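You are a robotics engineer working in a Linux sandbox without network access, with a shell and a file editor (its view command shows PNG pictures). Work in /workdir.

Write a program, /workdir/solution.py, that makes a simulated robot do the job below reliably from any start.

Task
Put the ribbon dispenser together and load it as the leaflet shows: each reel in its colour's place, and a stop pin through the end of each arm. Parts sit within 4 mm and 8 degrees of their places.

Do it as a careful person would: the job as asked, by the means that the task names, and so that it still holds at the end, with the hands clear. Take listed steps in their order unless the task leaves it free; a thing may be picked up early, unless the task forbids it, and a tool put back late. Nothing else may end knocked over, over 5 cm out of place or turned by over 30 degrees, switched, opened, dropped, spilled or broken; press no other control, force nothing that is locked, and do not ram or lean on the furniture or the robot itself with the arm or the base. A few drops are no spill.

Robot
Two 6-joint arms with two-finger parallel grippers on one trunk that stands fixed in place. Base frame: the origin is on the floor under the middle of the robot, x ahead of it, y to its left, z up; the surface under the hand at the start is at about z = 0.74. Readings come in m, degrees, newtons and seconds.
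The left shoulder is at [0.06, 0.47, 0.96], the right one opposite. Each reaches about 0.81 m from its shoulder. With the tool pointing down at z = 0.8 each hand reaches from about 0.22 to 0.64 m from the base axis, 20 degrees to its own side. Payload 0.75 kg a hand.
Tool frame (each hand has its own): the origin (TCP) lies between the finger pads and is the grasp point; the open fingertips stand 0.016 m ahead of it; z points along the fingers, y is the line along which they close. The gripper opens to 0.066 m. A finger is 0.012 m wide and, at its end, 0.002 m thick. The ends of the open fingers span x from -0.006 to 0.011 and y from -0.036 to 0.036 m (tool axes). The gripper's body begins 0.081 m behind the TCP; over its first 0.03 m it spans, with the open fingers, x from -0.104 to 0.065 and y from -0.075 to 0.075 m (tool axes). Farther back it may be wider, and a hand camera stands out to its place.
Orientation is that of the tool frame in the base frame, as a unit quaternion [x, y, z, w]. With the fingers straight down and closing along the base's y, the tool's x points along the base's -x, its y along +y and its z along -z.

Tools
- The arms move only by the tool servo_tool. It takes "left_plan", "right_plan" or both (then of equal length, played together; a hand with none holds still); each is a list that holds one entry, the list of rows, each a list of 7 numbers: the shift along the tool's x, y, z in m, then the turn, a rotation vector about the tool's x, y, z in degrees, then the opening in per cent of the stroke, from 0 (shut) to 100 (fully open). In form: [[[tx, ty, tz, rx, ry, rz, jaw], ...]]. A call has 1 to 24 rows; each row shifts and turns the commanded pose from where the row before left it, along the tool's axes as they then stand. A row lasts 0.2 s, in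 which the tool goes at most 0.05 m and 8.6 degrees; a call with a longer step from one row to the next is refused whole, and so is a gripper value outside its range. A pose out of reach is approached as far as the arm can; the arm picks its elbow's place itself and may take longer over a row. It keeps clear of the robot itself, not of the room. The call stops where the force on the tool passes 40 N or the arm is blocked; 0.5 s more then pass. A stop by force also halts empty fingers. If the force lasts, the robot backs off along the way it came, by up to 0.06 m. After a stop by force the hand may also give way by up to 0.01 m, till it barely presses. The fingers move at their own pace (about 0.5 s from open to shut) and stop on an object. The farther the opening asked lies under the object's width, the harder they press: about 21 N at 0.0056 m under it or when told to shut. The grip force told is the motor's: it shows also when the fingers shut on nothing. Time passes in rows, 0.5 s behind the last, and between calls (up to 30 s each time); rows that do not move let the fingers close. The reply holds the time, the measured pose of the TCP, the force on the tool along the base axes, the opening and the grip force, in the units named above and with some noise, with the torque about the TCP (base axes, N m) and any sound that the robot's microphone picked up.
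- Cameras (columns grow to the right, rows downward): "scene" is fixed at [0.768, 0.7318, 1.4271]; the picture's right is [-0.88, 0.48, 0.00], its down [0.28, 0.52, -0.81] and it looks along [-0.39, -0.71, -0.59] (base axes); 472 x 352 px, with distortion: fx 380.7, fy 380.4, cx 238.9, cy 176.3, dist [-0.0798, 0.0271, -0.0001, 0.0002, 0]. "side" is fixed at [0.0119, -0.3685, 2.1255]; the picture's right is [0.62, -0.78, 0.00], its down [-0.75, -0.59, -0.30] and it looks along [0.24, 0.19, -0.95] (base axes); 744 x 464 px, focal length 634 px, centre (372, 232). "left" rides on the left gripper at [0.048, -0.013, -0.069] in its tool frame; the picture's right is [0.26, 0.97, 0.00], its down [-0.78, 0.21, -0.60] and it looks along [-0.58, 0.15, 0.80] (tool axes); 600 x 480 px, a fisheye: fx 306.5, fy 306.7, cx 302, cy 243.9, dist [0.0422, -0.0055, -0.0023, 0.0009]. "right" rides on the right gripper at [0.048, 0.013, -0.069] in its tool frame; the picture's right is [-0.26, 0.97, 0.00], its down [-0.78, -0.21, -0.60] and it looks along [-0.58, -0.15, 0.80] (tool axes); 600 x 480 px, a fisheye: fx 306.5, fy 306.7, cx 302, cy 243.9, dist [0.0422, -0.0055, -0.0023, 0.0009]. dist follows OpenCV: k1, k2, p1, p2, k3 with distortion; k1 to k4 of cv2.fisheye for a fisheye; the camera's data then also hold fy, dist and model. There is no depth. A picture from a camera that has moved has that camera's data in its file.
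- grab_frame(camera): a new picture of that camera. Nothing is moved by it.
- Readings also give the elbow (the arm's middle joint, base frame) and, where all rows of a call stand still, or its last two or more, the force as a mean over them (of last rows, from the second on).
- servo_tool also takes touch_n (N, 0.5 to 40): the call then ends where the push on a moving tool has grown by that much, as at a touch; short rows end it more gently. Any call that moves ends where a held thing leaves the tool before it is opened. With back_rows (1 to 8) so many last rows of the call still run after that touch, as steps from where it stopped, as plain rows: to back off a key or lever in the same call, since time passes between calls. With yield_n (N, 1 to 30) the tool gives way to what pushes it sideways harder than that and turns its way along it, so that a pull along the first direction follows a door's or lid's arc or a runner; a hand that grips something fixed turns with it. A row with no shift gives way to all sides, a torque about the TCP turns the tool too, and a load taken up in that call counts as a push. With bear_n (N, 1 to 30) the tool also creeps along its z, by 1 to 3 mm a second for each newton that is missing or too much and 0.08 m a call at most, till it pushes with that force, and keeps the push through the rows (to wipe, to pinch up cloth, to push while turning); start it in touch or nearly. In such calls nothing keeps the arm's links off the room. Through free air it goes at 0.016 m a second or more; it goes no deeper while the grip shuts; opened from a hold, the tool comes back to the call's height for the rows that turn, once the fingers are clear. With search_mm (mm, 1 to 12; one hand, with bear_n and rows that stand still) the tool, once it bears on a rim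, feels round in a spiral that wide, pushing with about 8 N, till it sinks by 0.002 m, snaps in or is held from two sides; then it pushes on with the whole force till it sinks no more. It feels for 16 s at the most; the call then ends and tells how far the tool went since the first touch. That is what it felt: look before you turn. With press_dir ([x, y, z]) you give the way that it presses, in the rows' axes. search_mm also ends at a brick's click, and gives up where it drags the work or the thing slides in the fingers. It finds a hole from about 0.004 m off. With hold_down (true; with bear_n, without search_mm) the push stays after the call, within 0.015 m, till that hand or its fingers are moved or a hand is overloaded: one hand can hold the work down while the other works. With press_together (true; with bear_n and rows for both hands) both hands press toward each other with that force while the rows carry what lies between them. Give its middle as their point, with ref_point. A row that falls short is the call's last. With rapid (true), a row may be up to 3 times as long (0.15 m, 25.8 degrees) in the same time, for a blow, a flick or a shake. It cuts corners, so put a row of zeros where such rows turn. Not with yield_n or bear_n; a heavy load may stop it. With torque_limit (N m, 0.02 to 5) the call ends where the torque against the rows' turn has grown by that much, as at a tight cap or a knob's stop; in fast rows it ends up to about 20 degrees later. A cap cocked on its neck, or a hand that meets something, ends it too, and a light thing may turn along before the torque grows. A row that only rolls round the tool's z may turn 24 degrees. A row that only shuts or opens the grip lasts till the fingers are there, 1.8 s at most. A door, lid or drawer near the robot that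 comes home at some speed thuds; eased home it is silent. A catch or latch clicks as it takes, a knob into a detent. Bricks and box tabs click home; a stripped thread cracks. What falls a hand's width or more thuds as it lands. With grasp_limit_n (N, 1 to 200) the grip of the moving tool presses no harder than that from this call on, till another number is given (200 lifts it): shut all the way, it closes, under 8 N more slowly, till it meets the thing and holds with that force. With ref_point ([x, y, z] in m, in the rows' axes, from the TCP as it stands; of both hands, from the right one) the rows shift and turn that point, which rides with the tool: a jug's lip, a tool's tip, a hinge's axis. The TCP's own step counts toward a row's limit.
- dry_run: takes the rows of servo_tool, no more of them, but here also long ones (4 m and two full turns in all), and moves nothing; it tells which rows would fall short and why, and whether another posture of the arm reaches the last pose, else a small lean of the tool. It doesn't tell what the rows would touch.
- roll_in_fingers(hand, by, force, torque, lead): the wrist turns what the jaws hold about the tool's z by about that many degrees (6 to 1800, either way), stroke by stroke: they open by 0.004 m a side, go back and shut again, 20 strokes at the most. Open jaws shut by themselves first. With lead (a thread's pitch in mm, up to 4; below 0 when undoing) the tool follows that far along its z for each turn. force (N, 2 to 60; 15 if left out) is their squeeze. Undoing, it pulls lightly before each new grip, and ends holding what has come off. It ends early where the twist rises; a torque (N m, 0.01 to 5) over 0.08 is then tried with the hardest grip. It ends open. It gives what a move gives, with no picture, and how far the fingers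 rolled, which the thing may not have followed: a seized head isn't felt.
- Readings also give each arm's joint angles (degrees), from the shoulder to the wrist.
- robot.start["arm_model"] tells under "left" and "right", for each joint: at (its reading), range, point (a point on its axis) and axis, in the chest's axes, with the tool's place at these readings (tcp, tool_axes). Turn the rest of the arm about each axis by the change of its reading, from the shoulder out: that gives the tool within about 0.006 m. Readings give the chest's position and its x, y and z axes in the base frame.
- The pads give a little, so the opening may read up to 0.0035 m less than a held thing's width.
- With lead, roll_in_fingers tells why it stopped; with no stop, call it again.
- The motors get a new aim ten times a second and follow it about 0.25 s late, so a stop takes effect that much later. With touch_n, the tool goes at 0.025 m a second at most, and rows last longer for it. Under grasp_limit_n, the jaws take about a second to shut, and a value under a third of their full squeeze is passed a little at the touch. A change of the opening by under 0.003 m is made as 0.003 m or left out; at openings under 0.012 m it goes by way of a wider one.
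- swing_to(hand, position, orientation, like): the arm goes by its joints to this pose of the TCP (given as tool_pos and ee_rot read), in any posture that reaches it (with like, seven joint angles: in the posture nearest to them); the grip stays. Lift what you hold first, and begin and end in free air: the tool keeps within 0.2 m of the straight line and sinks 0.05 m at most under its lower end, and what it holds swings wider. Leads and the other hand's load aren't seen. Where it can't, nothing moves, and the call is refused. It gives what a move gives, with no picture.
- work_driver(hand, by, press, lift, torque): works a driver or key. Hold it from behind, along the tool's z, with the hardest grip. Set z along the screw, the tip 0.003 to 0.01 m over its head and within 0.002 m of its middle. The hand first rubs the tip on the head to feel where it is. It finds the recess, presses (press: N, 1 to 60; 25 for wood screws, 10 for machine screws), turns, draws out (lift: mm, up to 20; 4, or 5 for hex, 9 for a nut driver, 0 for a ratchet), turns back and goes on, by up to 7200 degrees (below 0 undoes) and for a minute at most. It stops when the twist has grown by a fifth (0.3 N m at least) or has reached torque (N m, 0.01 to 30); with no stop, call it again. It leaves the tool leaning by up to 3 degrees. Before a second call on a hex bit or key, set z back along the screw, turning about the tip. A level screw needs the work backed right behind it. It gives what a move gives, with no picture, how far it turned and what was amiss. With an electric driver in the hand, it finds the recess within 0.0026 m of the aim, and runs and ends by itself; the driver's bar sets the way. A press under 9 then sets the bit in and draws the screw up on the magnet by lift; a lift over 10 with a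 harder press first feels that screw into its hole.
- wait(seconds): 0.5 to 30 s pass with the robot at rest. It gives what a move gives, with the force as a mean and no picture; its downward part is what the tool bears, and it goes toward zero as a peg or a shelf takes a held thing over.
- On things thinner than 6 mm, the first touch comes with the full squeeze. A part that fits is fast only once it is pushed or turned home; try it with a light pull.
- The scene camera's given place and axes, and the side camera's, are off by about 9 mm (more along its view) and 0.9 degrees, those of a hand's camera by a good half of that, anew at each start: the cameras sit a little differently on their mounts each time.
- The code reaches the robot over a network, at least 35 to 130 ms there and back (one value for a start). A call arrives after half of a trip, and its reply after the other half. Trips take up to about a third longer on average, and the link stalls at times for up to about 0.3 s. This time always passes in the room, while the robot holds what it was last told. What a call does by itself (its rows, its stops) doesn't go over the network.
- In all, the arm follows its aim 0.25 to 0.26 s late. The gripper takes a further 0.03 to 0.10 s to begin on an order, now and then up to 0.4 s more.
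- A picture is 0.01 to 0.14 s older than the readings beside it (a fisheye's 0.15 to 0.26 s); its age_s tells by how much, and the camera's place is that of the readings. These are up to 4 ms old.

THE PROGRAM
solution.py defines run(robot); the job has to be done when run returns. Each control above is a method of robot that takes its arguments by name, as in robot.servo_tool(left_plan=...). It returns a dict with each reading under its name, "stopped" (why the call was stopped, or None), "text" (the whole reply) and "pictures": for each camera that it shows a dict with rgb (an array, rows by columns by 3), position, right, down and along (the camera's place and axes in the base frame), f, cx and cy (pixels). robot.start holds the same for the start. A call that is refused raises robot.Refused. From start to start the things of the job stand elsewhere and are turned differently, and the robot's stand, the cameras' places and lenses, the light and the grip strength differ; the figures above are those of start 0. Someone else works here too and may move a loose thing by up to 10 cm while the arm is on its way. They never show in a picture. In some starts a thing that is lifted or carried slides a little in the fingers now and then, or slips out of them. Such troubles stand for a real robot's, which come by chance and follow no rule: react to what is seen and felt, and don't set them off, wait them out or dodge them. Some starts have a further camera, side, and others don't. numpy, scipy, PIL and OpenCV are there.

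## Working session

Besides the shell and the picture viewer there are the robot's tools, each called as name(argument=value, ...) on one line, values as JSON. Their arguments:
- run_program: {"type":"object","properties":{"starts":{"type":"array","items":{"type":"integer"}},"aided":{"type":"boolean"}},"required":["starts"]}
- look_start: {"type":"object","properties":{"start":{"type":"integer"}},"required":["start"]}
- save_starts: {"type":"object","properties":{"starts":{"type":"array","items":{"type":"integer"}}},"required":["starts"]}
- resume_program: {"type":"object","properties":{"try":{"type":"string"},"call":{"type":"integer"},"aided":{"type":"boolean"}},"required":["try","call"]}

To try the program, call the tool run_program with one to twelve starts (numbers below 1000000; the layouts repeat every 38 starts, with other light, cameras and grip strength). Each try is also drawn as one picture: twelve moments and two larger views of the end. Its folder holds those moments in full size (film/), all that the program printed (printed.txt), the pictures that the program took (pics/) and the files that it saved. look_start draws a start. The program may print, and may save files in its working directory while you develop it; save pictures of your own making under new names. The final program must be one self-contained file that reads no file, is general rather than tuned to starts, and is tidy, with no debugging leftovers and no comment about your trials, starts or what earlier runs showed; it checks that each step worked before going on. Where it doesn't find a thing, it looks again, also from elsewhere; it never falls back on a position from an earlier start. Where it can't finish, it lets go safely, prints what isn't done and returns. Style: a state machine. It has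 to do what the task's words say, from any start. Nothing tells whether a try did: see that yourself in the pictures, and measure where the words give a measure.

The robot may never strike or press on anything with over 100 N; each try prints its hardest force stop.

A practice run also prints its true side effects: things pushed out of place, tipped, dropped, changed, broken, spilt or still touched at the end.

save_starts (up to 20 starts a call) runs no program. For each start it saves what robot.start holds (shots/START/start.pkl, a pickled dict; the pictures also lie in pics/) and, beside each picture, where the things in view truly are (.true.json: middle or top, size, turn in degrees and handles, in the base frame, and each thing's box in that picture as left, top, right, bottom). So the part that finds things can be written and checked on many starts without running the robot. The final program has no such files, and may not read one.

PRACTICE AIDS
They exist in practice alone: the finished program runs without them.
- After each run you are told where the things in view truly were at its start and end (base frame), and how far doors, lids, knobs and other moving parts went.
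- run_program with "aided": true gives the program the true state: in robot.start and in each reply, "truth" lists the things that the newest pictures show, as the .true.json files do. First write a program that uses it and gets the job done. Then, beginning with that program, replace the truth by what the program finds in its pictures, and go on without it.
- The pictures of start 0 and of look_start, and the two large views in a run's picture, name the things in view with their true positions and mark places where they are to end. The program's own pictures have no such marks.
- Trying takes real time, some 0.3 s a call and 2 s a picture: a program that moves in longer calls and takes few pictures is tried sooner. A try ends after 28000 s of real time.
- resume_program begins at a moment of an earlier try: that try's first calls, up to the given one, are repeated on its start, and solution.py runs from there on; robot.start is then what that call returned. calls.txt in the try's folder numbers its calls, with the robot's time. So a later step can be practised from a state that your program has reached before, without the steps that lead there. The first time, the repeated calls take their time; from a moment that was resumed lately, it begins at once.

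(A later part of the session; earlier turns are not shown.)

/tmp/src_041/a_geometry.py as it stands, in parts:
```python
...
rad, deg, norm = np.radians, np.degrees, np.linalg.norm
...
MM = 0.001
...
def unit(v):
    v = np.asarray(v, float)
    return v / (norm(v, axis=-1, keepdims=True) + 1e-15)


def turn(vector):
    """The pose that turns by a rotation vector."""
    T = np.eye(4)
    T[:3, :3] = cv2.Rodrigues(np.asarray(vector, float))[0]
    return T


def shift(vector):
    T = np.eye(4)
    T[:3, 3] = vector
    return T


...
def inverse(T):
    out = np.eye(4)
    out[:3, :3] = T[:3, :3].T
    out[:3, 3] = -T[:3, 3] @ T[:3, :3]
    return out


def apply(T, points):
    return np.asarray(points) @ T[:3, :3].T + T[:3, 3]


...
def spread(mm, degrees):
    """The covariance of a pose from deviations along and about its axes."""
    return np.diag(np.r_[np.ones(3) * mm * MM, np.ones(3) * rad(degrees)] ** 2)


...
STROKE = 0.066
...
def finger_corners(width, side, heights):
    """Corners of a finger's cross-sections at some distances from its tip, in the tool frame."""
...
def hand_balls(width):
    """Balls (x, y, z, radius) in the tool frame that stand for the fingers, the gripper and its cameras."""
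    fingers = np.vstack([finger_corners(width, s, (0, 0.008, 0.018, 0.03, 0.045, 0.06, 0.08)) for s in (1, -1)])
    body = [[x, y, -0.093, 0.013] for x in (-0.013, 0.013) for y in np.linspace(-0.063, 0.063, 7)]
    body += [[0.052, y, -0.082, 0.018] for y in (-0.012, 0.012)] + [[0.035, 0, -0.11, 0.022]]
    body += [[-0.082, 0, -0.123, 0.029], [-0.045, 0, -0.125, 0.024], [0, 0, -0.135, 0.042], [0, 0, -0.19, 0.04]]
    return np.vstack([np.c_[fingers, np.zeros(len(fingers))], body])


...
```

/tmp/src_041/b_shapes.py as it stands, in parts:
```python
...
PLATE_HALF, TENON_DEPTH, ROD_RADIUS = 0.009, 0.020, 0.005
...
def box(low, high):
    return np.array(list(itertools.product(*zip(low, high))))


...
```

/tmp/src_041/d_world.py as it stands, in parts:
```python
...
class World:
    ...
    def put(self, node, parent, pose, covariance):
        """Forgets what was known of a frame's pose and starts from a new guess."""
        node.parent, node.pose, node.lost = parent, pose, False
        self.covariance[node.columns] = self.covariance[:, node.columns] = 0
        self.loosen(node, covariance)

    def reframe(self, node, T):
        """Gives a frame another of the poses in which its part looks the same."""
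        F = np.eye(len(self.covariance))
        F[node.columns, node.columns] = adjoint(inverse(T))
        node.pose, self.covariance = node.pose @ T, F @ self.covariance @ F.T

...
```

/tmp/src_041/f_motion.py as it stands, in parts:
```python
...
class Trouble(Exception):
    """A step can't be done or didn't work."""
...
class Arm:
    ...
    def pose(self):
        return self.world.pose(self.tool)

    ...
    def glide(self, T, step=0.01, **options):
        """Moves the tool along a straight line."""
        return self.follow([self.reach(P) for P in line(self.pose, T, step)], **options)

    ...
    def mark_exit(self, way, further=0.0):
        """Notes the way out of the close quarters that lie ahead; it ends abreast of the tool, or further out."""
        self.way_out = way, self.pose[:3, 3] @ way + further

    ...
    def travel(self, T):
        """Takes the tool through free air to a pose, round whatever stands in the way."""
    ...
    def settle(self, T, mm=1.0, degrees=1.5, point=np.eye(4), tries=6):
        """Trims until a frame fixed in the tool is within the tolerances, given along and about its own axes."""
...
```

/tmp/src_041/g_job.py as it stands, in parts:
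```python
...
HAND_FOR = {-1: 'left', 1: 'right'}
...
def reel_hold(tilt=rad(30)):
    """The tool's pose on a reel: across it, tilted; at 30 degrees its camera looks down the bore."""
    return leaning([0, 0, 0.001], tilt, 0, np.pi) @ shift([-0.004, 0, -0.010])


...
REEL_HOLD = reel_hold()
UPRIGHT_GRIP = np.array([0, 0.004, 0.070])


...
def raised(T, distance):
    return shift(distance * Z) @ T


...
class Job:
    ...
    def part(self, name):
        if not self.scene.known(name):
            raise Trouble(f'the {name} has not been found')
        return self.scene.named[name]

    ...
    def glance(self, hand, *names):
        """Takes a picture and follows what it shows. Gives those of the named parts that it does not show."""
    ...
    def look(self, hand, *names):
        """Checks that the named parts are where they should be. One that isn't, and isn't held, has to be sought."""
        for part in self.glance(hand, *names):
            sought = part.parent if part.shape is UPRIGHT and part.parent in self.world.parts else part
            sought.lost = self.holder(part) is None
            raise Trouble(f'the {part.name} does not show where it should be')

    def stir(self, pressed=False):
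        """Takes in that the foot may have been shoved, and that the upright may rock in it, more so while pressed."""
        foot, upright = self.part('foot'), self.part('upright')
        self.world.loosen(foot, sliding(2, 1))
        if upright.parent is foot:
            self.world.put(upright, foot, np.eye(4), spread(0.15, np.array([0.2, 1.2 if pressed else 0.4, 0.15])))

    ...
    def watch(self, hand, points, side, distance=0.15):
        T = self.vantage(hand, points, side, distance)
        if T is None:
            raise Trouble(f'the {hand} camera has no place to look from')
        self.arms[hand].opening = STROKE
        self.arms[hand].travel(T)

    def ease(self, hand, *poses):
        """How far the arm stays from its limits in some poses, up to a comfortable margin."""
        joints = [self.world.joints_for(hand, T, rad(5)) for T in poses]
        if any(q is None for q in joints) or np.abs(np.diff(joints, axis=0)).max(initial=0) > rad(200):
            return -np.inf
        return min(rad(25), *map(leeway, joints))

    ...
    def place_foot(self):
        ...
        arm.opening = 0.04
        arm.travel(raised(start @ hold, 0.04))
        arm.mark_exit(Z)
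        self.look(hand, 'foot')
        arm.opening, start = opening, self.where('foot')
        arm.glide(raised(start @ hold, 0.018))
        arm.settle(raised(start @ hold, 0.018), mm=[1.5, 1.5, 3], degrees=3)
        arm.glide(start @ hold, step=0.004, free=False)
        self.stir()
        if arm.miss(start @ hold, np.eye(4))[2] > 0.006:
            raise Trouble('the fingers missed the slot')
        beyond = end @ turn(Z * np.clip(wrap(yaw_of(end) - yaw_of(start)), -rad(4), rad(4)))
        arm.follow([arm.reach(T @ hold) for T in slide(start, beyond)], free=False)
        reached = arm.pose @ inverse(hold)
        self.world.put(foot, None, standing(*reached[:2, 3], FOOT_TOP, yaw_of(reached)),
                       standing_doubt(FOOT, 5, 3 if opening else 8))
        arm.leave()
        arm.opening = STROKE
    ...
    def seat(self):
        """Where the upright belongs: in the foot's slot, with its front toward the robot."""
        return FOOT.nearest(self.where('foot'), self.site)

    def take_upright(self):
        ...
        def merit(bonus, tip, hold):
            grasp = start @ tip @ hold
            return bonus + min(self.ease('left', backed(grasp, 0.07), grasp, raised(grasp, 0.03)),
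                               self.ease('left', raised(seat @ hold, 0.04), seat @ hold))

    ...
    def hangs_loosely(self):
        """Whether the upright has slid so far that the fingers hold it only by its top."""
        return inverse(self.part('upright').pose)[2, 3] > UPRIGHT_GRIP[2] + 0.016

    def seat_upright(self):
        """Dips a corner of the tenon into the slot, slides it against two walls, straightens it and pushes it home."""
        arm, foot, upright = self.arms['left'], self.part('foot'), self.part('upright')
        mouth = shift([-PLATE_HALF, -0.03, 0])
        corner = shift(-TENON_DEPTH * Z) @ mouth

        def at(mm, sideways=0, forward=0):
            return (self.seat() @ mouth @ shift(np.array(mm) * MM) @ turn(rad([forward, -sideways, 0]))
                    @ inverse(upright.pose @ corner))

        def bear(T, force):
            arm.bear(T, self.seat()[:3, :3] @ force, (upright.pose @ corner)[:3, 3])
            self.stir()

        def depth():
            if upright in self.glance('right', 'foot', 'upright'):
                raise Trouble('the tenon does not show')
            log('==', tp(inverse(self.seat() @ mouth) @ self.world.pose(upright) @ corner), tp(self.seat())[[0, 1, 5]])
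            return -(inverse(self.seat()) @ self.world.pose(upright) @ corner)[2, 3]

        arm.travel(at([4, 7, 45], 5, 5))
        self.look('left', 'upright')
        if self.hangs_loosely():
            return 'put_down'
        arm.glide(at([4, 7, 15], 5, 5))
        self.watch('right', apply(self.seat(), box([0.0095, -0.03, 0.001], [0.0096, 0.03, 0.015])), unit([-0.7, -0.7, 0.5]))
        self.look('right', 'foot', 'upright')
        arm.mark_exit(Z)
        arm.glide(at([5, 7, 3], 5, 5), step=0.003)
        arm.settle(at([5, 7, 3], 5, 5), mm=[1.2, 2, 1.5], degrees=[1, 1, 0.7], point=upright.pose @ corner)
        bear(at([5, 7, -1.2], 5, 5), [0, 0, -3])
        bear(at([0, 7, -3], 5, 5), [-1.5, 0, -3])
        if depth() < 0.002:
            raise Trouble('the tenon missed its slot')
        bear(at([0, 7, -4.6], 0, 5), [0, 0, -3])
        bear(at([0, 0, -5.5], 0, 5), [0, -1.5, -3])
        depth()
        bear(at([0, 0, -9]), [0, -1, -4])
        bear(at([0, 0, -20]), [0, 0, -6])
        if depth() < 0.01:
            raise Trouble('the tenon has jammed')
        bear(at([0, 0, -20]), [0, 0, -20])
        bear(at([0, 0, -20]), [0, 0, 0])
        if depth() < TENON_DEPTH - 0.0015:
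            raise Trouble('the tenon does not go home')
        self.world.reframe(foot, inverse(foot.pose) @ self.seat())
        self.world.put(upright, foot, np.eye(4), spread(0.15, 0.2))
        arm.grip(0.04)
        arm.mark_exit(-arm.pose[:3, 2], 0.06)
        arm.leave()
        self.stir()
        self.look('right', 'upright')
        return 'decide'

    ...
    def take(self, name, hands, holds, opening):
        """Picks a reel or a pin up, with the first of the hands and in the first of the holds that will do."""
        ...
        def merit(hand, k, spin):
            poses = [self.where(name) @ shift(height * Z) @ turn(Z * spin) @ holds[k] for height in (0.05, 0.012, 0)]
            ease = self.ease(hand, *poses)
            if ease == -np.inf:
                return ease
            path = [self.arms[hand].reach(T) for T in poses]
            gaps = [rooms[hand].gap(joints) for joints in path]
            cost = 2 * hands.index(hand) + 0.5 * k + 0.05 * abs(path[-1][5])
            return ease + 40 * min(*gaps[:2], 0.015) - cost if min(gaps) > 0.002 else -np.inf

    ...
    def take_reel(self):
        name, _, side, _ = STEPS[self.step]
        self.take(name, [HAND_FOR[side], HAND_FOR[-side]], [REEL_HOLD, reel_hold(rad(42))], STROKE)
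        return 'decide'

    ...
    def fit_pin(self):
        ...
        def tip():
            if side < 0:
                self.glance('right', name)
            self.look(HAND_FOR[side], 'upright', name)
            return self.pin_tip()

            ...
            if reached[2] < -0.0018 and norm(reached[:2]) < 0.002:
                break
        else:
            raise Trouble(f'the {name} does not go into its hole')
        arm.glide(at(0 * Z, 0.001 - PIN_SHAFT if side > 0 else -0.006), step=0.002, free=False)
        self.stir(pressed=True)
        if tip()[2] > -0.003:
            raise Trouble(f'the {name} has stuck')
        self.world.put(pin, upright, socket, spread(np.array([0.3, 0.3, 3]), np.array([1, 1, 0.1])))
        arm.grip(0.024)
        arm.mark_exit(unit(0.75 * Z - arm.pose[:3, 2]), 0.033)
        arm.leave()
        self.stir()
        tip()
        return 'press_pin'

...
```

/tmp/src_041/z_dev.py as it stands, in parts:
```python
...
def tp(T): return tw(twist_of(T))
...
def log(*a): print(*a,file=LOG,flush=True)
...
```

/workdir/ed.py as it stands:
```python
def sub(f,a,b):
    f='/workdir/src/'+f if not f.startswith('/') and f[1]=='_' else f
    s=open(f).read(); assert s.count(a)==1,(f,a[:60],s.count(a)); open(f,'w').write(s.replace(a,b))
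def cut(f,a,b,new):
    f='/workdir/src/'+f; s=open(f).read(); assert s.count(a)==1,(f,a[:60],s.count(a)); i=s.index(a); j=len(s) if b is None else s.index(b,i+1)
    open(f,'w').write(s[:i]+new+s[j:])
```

View /workdir/v/a.png

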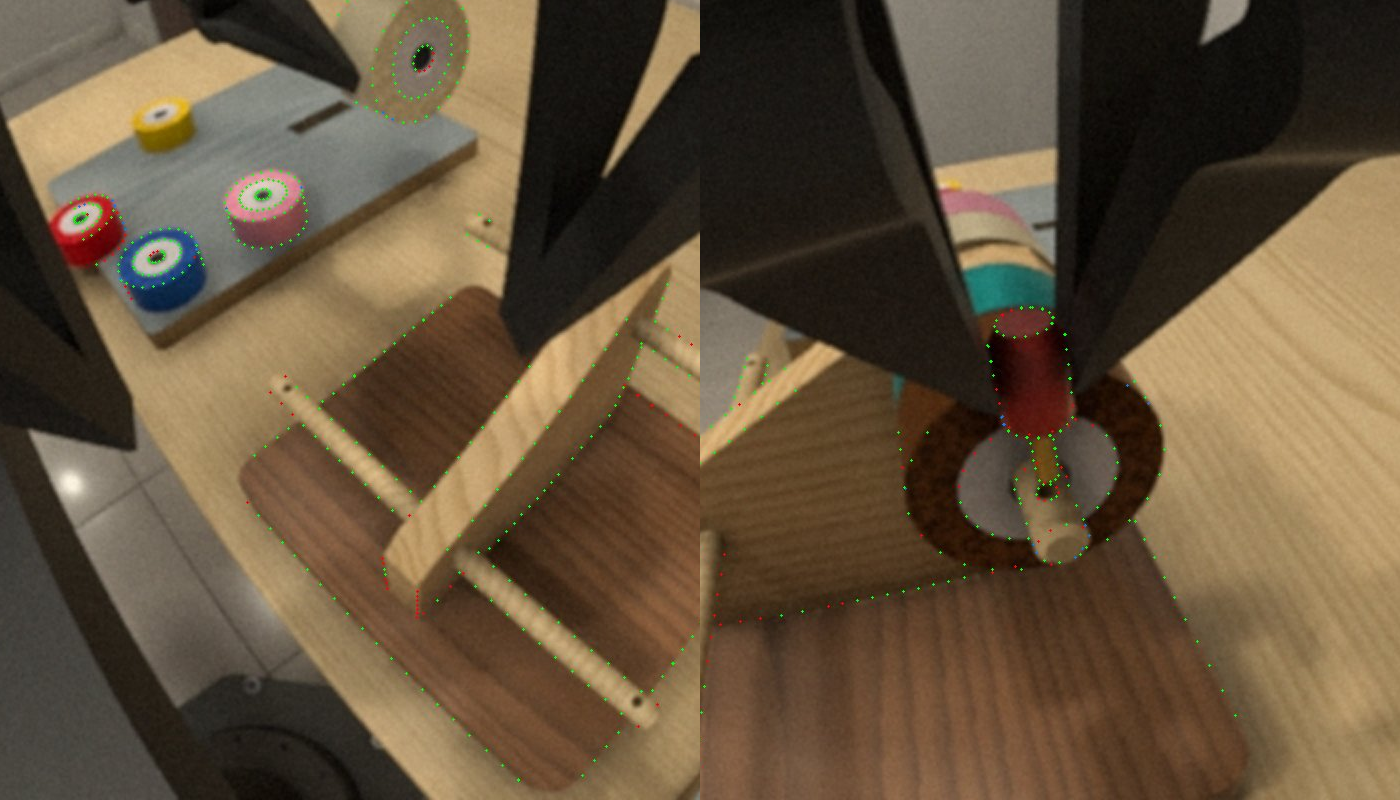

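```bash
cd /workdir && grep -B9 -A3 "has stuck" runs/042_start14/log.txt | sed -E 's/ (purple|brown|blue|pink|teal|green|orange|red|yellow|cream):[0-9./]+//g' | cut -c1-170; grep -B7 -A1 "has stuck" runs/042_start28/log.txt | sed -E 's/ (purple|brown|blue|pink|teal|green|orange|red|yellow|cream):[0-9./]+//g' | cut -c1-170 | head -18; grep -B14 -A3 "missed the slot" runs/042_start22/log.txt | cut -c1-150
```

```text
    lined [0.8  1.59 0.22] [-0.78 -0.9   0.06]
  view 363 r foot:0.89/7/0 upright:0.67/25/1 second pin:0.76/25/0 second pin:0.79/24/0
   [364] 537.1 servo r n=9  p=[0.3912, -0.0749, 0.8957] F=[0.7, 1.6, 1.7] w=0.011  
    lined [-0.08  0.11  1.06] [-0.82 -1.06 -0.19]
  view 366 r foot:0.24/7/3 foot:0.83/7/1 upright:0.65/25/7 second pin:0.76/25/0 second pin:0.76/24/0
   [367] 540.0 servo r n=4  p=[0.3911, -0.0752, 0.8909] F=[0.9, 1.8, 2.0] w=0.011  
tried [-0.4   0.09 -2.35]
  view 369 r foot:0.86/7/0 upright:0.74/26/5 second pin:0.78/21/0 second pin:0.83/20/0
   [370] 543.5 servo r n=6  p=[0.3923, -0.0747, 0.889] F=[-4.1, -6.9, 13.6] w=0.011  
TROUBLE fit_pin 5 the second pin has stuck
  view 372 r foot:0.83/7/0 upright:0.71/25/4 second pin:0.84/21/0
   [373] 546.8 servo r n=6  p=[0.3919, -0.0727, 0.9207] F=[-0.6, -0.8, -4.0] w=0.011  
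STATE fit_pin 5 at call 374, t=547.9, cpu=51
   [641] 940.2 servo r n=9  p=[0.4078, -0.067, 0.8994] F=[1.3, 0.5, 1.8] w=0.0112  
    lined [-0.13 -0.12  0.02] [0.06 0.58 0.04]
  view 643 r foot:0.90/8/0 upright:0.63/35/1 second pin:0.84/29/0
   [644] 943.3 servo r n=5  p=[0.4077, -0.0668, 0.895] F=[0.4, -0.4, 4.2] w=0.0112  
tried [-0.27  0.02 -2.01]
  view 646 r foot:0.77/8/0 foot:0.77/8/0 upright:0.64/34/2 second pin:0.87/25/0
   [647] 946.9 servo r n=6  p=[0.4091, -0.0668, 0.8941] F=[-2.7, -4.2, 12.9] w=0.0112  
TROUBLE fit_pin 5 the second pin has stuck
  view 649 r foot:0.84/6/0 upright:0.68/34/3 second pin:0.87/25/0
--
   [673] 979.4 servo r n=9  p=[0.4088, -0.0666, 0.8997] F=[0.8, -0.1, 2.2] w=0.0112  
    lined [-0.1   0.   -0.24] [0.24 0.44 0.83]
  view 675 r foot:0.87/8/0 upright:0.62/35/1 second pin:0.82/29/0
   [676] 982.4 servo r n=5  p=[0.4085, -0.0668, 0.8947] F=[-1.8, -3.6, 3.9] w=0.0112  
tried [-0.27  0.16 -1.93]
  view 678 r foot:0.70/7/0 foot:0.72/7/0 upright:0.66/34/3 second pin:0.87/25/0
   [679] 986.0 servo r n=6  p=[0.4094, -0.0668, 0.8939] F=[-2.7, -4.4, 13.5] w=0.0112  
TROUBLE fit_pin 5 the second pin has stuck
   [22] 39.0 servo r n=11  p=[0.4486, -0.3147, 1.0203] F=[-7.5, -1.6, -2.2] w=0.066  
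  view 24 r right tool:1.00/24/0 teal:1.00/24/15 green:0.95/26/17 brown:0.99/30/1 orange:0.97/29/2
   [25] 44.2 servo r n=13  p=[0.4931, -0.2196, 1.0237] F=[-4.8, -3.4, -2.1] w=0.066  
  view 27 r right tool:0.93/24/1 teal:0.77/7/3 brown:0.98/31/7 purple:0.98/8/3
   [28] 48.5 servo r n=11  p=[0.3752, -0.0816, 1.0246] F=[-5.6, -6.8, -3.1] w=0.03  
  view 30 r right tool:0.95/24/1 purple:0.96/31/2 brown:0.96/30/7 teal:0.96/30/7 orange:0.96/32/11 green:0.92/31/2 blue:0.85/14/14 pink:0.90/28/1
   [31] 55.6 servo r n=24  p=[0.2417, -0.4093, 1.0475] F=[2.4, 1.7, 1.4] w=0.03  
   [32] 56.4 servo r n=1  p=[0.241, -0.4099, 1.0469] F=[2.5, 2.4, 2.6] w=0.03  
STATE place_foot 0 at call 33, t=67.6, cpu=16
   [34] 73.2 servo l n=24  p=[0.4683, 0.1095, 0.9171] F=[-4.8, 5.1, -0.4] w=0.04  
   [35] 75.7 servo l n=10  p=[0.4567, 0.0055, 0.8109] F=[-6.2, 6.2, 0.0] w=0.04  
  view 37 l foot:0.26/20/4 foot:0.27/19/5 foot:0.23/18/3 foot:0.73/19/11 pink:1.00/8/0 blue:1.00/3/0
   [38] 79.6 servo l n=6  p=[0.4264, 0.0376, 0.7896] F=[5.3, -7.0, -2.5] w=0.04  
   [39] 81.2 servo l n=5  p=[0.4316, 0.0333, 0.7842] F=[-6.2, 6.6, 10.2] w=0.0398  
TROUBLE place_foot 0 the fingers missed the slot
   [40] 82.9 servo l n=6  p=[0.4314, 0.0336, 0.8126] F=[1.0, 0.9, -2.0] w=0.04  
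STATE place_foot 0 at call 41, t=84.0, cpu=18
   [42] 86.2 servo l n=8  p=[0.4286, 0.0349, 0.8116] F=[-5.6, 7.7, 1.2] w=0.04  
```

```bash
cd /workdir && cat > e_tmp.py <<'EOF'
from ed import *
cut('g_job.py','    def seat_upright(self):','        self.world.reframe(foot,','''    def seat_upright(self):
        """Dips a corner of the tenon into the slot, slides it against two walls, straightens it and pushes it home.

        The plate pivots in the fingers at the least push on that corner, so the hand bears down only at the end."""
        arm, foot, upright = self.arms['left'], self.part('foot'), self.part('upright')

        def at(*place):
            return self.seat() @ tenon_pose(*place) @ inverse(upright.pose)

        def bear(T, force):
            arm.bear(T, self.seat()[:3, :3] @ force, apply(upright.pose, TENON_CORNER))
            self.stir()

        def measure():
            """Where the tenon's corner is from that of the slot's mouth, in mm, and its forward tilt in degrees."""
            if upright in self.glance('right', 'foot', 'upright'):
                raise Trouble('the tenon does not show')
            T = inverse(self.seat()) @ self.world.pose(upright)
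            log('==', ((apply(T, TENON_CORNER) - TENON_CORNER * [1, 1, 0]) / MM).round(1), tp(T)[3:].round(1), tp(self.seat())[[0, 1, 5]])
            return *(apply(T, TENON_CORNER) - TENON_CORNER * [1, 1, 0]) / MM, deg(np.arcsin(T[2, 1]))

        arm.travel(at([0, 0, 45]))
        self.look('left', 'upright')
        if self.hangs_loosely():
            return 'put_down'
        arm.glide(at([0, 0, 18]))
        self.watch('right', apply(self.seat(), box([0.0095, -0.03, 0.001], [0.0096, 0.03, 0.015])), unit([-0.7, -0.7, 0.5]))
        arm.mark_exit(Z)
        arm.glide(at([4, 7, 9], *TENON_TILT))
        self.look('right', 'foot', 'upright')
        arm.glide(at([4, 7, 3], *TENON_TILT), step=0.003)
        arm.settle(at([4, 7, 3], *TENON_TILT), mm=[1.2, 2, 1.2], degrees=[1, 1, 0.7], point=upright.pose @ shift(TENON_CORNER))
        bear(at([4, 7, -2.2], *TENON_TILT), [0, 0, -1])
        bear(at([0, 7, -2.8], *TENON_TILT), [-1.5, 0, -1])
        if measure()[2] > -1.2:
            raise Trouble('the tenon missed its slot')
        bear(at([0, 7, -4], 0, TENON_TILT[1]), [-1, 0, -1])
        for _ in range(3):
            bear(at([0, 0, -4.5], 0, TENON_TILT[1]), [0, -1, 0])
            if measure()[1] < 2:
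                break
        for _ in range(3):
            bear(at([0, -2, -2.8], 0, -0.5), [0, -1, 0])
            if measure()[3] < 2:
                break
        else:
            raise Trouble('the tenon does not come straight')
        for depth, force in ((9, 2), (20, 5), (20, 10), (20, 20)):
            bear(at([0, 0, -depth]), [0, 0, -force])
            _, _, height, tilt = measure()
            if height < -19.2 or tilt > 3 or height > -4:
                break
        if height > -18.5:
            raise Trouble('the tenon does not go home')
        bear(at([0, 0, -20]), [0, 0, -5])
''')
sub('g_job.py','''UPRIGHT_GRIP = np.array([0, 0.004, 0.070])
''','''UPRIGHT_GRIP, TENON_CORNER = np.array([0, 0.004, 0.070]), np.array([-PLATE_HALF, -0.03, -TENON_DEPTH])
TENON_TILT = 9, 11


def tenon_pose(mm, sideways=0, forward=0):
    """The upright's pose on the foot with its tenon's corner some mm from that of the slot's mouth, tilted by degrees."""
    return shift(TENON_CORNER * [1, 1, 0] + np.array(mm) * MM) @ turn(rad([forward, -sideways, 0])) @ shift(-TENON_CORNER)
''')
sub('g_job.py','''                               self.ease('left', raised(seat @ hold, 0.04), seat @ hold))''',
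'''                               self.ease('left', raised(seat @ hold, 0.06), seat @ hold,
                                         seat @ tenon_pose([0, 0, 0], *TENON_TILT) @ hold))''')
# pins
cut('g_job.py',"            self.stir()\n            if reached[2] < -0.0018","        self.world.put(pin, upright, socket, spread(np.array([0.3, 0.3, 3])",'''            if reached[2] < -0.0015 and norm(reached[:2]) < 0.002:
                break
            self.stir()
        else:
            raise Trouble(f'the {name} does not go into its hole')
        deepest = -0.012 if side > 0 else -0.0065
        for _ in range(4):
            arm.glide(at(0 * Z, max(reached[2] - 0.005, deepest)), step=0.002, free=False)
            self.stir(pressed=True)
            reached = tip()
            log('sunk', (reached * 1000).round(2), tp(inverse(socket) @ self.world.pose(pin, upright))[3:5], tp(upright.pose)[4])
            if reached[2] < 0.65 * deepest:
                break
        if reached[2] > -0.003 or norm(reached[:2]) > 0.002:
            raise Trouble(f'the {name} has stuck')
''')
# take
sub('g_job.py',"return ease + 40 * min(*gaps[:2], 0.015) - cost if","return ease + np.interp(min(gaps[:2]), [0, 0.009, 0.015], [-5, 0, 0.25]) - cost if")
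sub('g_job.py','''        self.take(name, [HAND_FOR[side], HAND_FOR[-side]], [REEL_HOLD, reel_hold(rad(42))], STROKE)
''','''        first = -side if self.failures[self.step, 'take_reel'] % 3 == 2 else side
        self.take(name, [HAND_FOR[first], HAND_FOR[-first]], [REEL_HOLD, reel_hold(rad(42))], STROKE)
''')
sub('a_geometry.py','''    fingers = np.vstack([finger_corners(width, s, (0, 0.008, 0.018, 0.03, 0.045, 0.06, 0.08)) for s in (1, -1)])
''','''    fingers = np.vstack([finger_corners(width, s, (0, 0.008, 0.018, 0.03, 0.042, 0.054, 0.066, 0.08)) for s in (1, -1)])
    fingers = np.vstack([fingers * [share, 1, 1] for share in (1, 0.35)])
''')
EOF
python3 e_tmp.py && grep -n "def finger_corners" -A10 src/a_geometry.py && python3 build.py && python3 build.py exp.py && python3 -c "import solution"; grep -h "STATE take_upright" runs/042_start2[48]/log.txt runs/040_start7/log.txt
```

```text
185:def finger_corners(width, side, heights):
186-    """Corners of a finger's cross-sections at some distances from its tip, in the tool frame."""
187-    corners = []
188-    for h in heights:
189-        inner, outer = width / 2 + 0.05 * h, width / 2 + min(0.0025 + 0.42 * h, 0.028)
190-        corners += [[x, side * y, 0.016 - h] for y in (inner, outer)
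191-                    for x in (max(-0.001 - 0.36 * h, -0.026), min(0.009 + 0.25 * h, 0.026))]
192-    return np.array(corners)
193-
194-
195-def hand_balls(width):
STATE take_upright 0 at call 70, t=142.1, cpu=26
STATE take_upright 0 at call 52, t=105.8, cpu=19
STATE take_upright 0 at call 47, t=87.5, cpu=33
```

```bash
cd /workdir && ls && wc -l src/* && cat exp.py && cat build.py
```

```text
__pycache__
ba.py
ba16.pkl
base.py
build.py
ck.py
core.py
dbg.py
e_tmp.py
ed.py
exp.py
exp1.py
exp2.py
exp3.py
lg.sh
lined.py
log.txt
mont.py
pics
pinlib.py
pins.py
runs
sh.py
shots
solution.py
src
st.sh
start0
sv.py
t0.py
t1.py
t10.py
t11.py
t12.py
t13.py
t14.py
t15.py
t16.py
t17.py
t18.py
t19.py
t2.py
t20.py
t21.py
t22.py
t23.py
t24.py
t25.py
t26.py
t27.py
t28.py
t3.py
t4.py
t5.py
t6.py
t7.py
t8.py
v
   212 src/a_geometry.py
   186 src/b_shapes.py
   209 src/c_vision.py
   197 src/d_world.py
   336 src/e_finding.py
   343 src/f_motion.py
   747 src/g_job.py
    82 src/z_dev.py
  2312 total
def run(robot):
    job=load(robot); drive(job)
import sys,glob
src=''.join(open(f).read() for f in sorted(glob.glob('/workdir/src/[a-y]_*.py')))
open('/workdir/core.py','w').write(src)
if len(sys.argv)>1:
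    if sys.argv[1]=='final': open('/workdir/solution.py','w').write(src)
    else: open('/workdir/solution.py','w').write(src+'\n\n'+open('/workdir/src/z_dev.py').read()+'\n\n'+open(sys.argv[1]).read())
```

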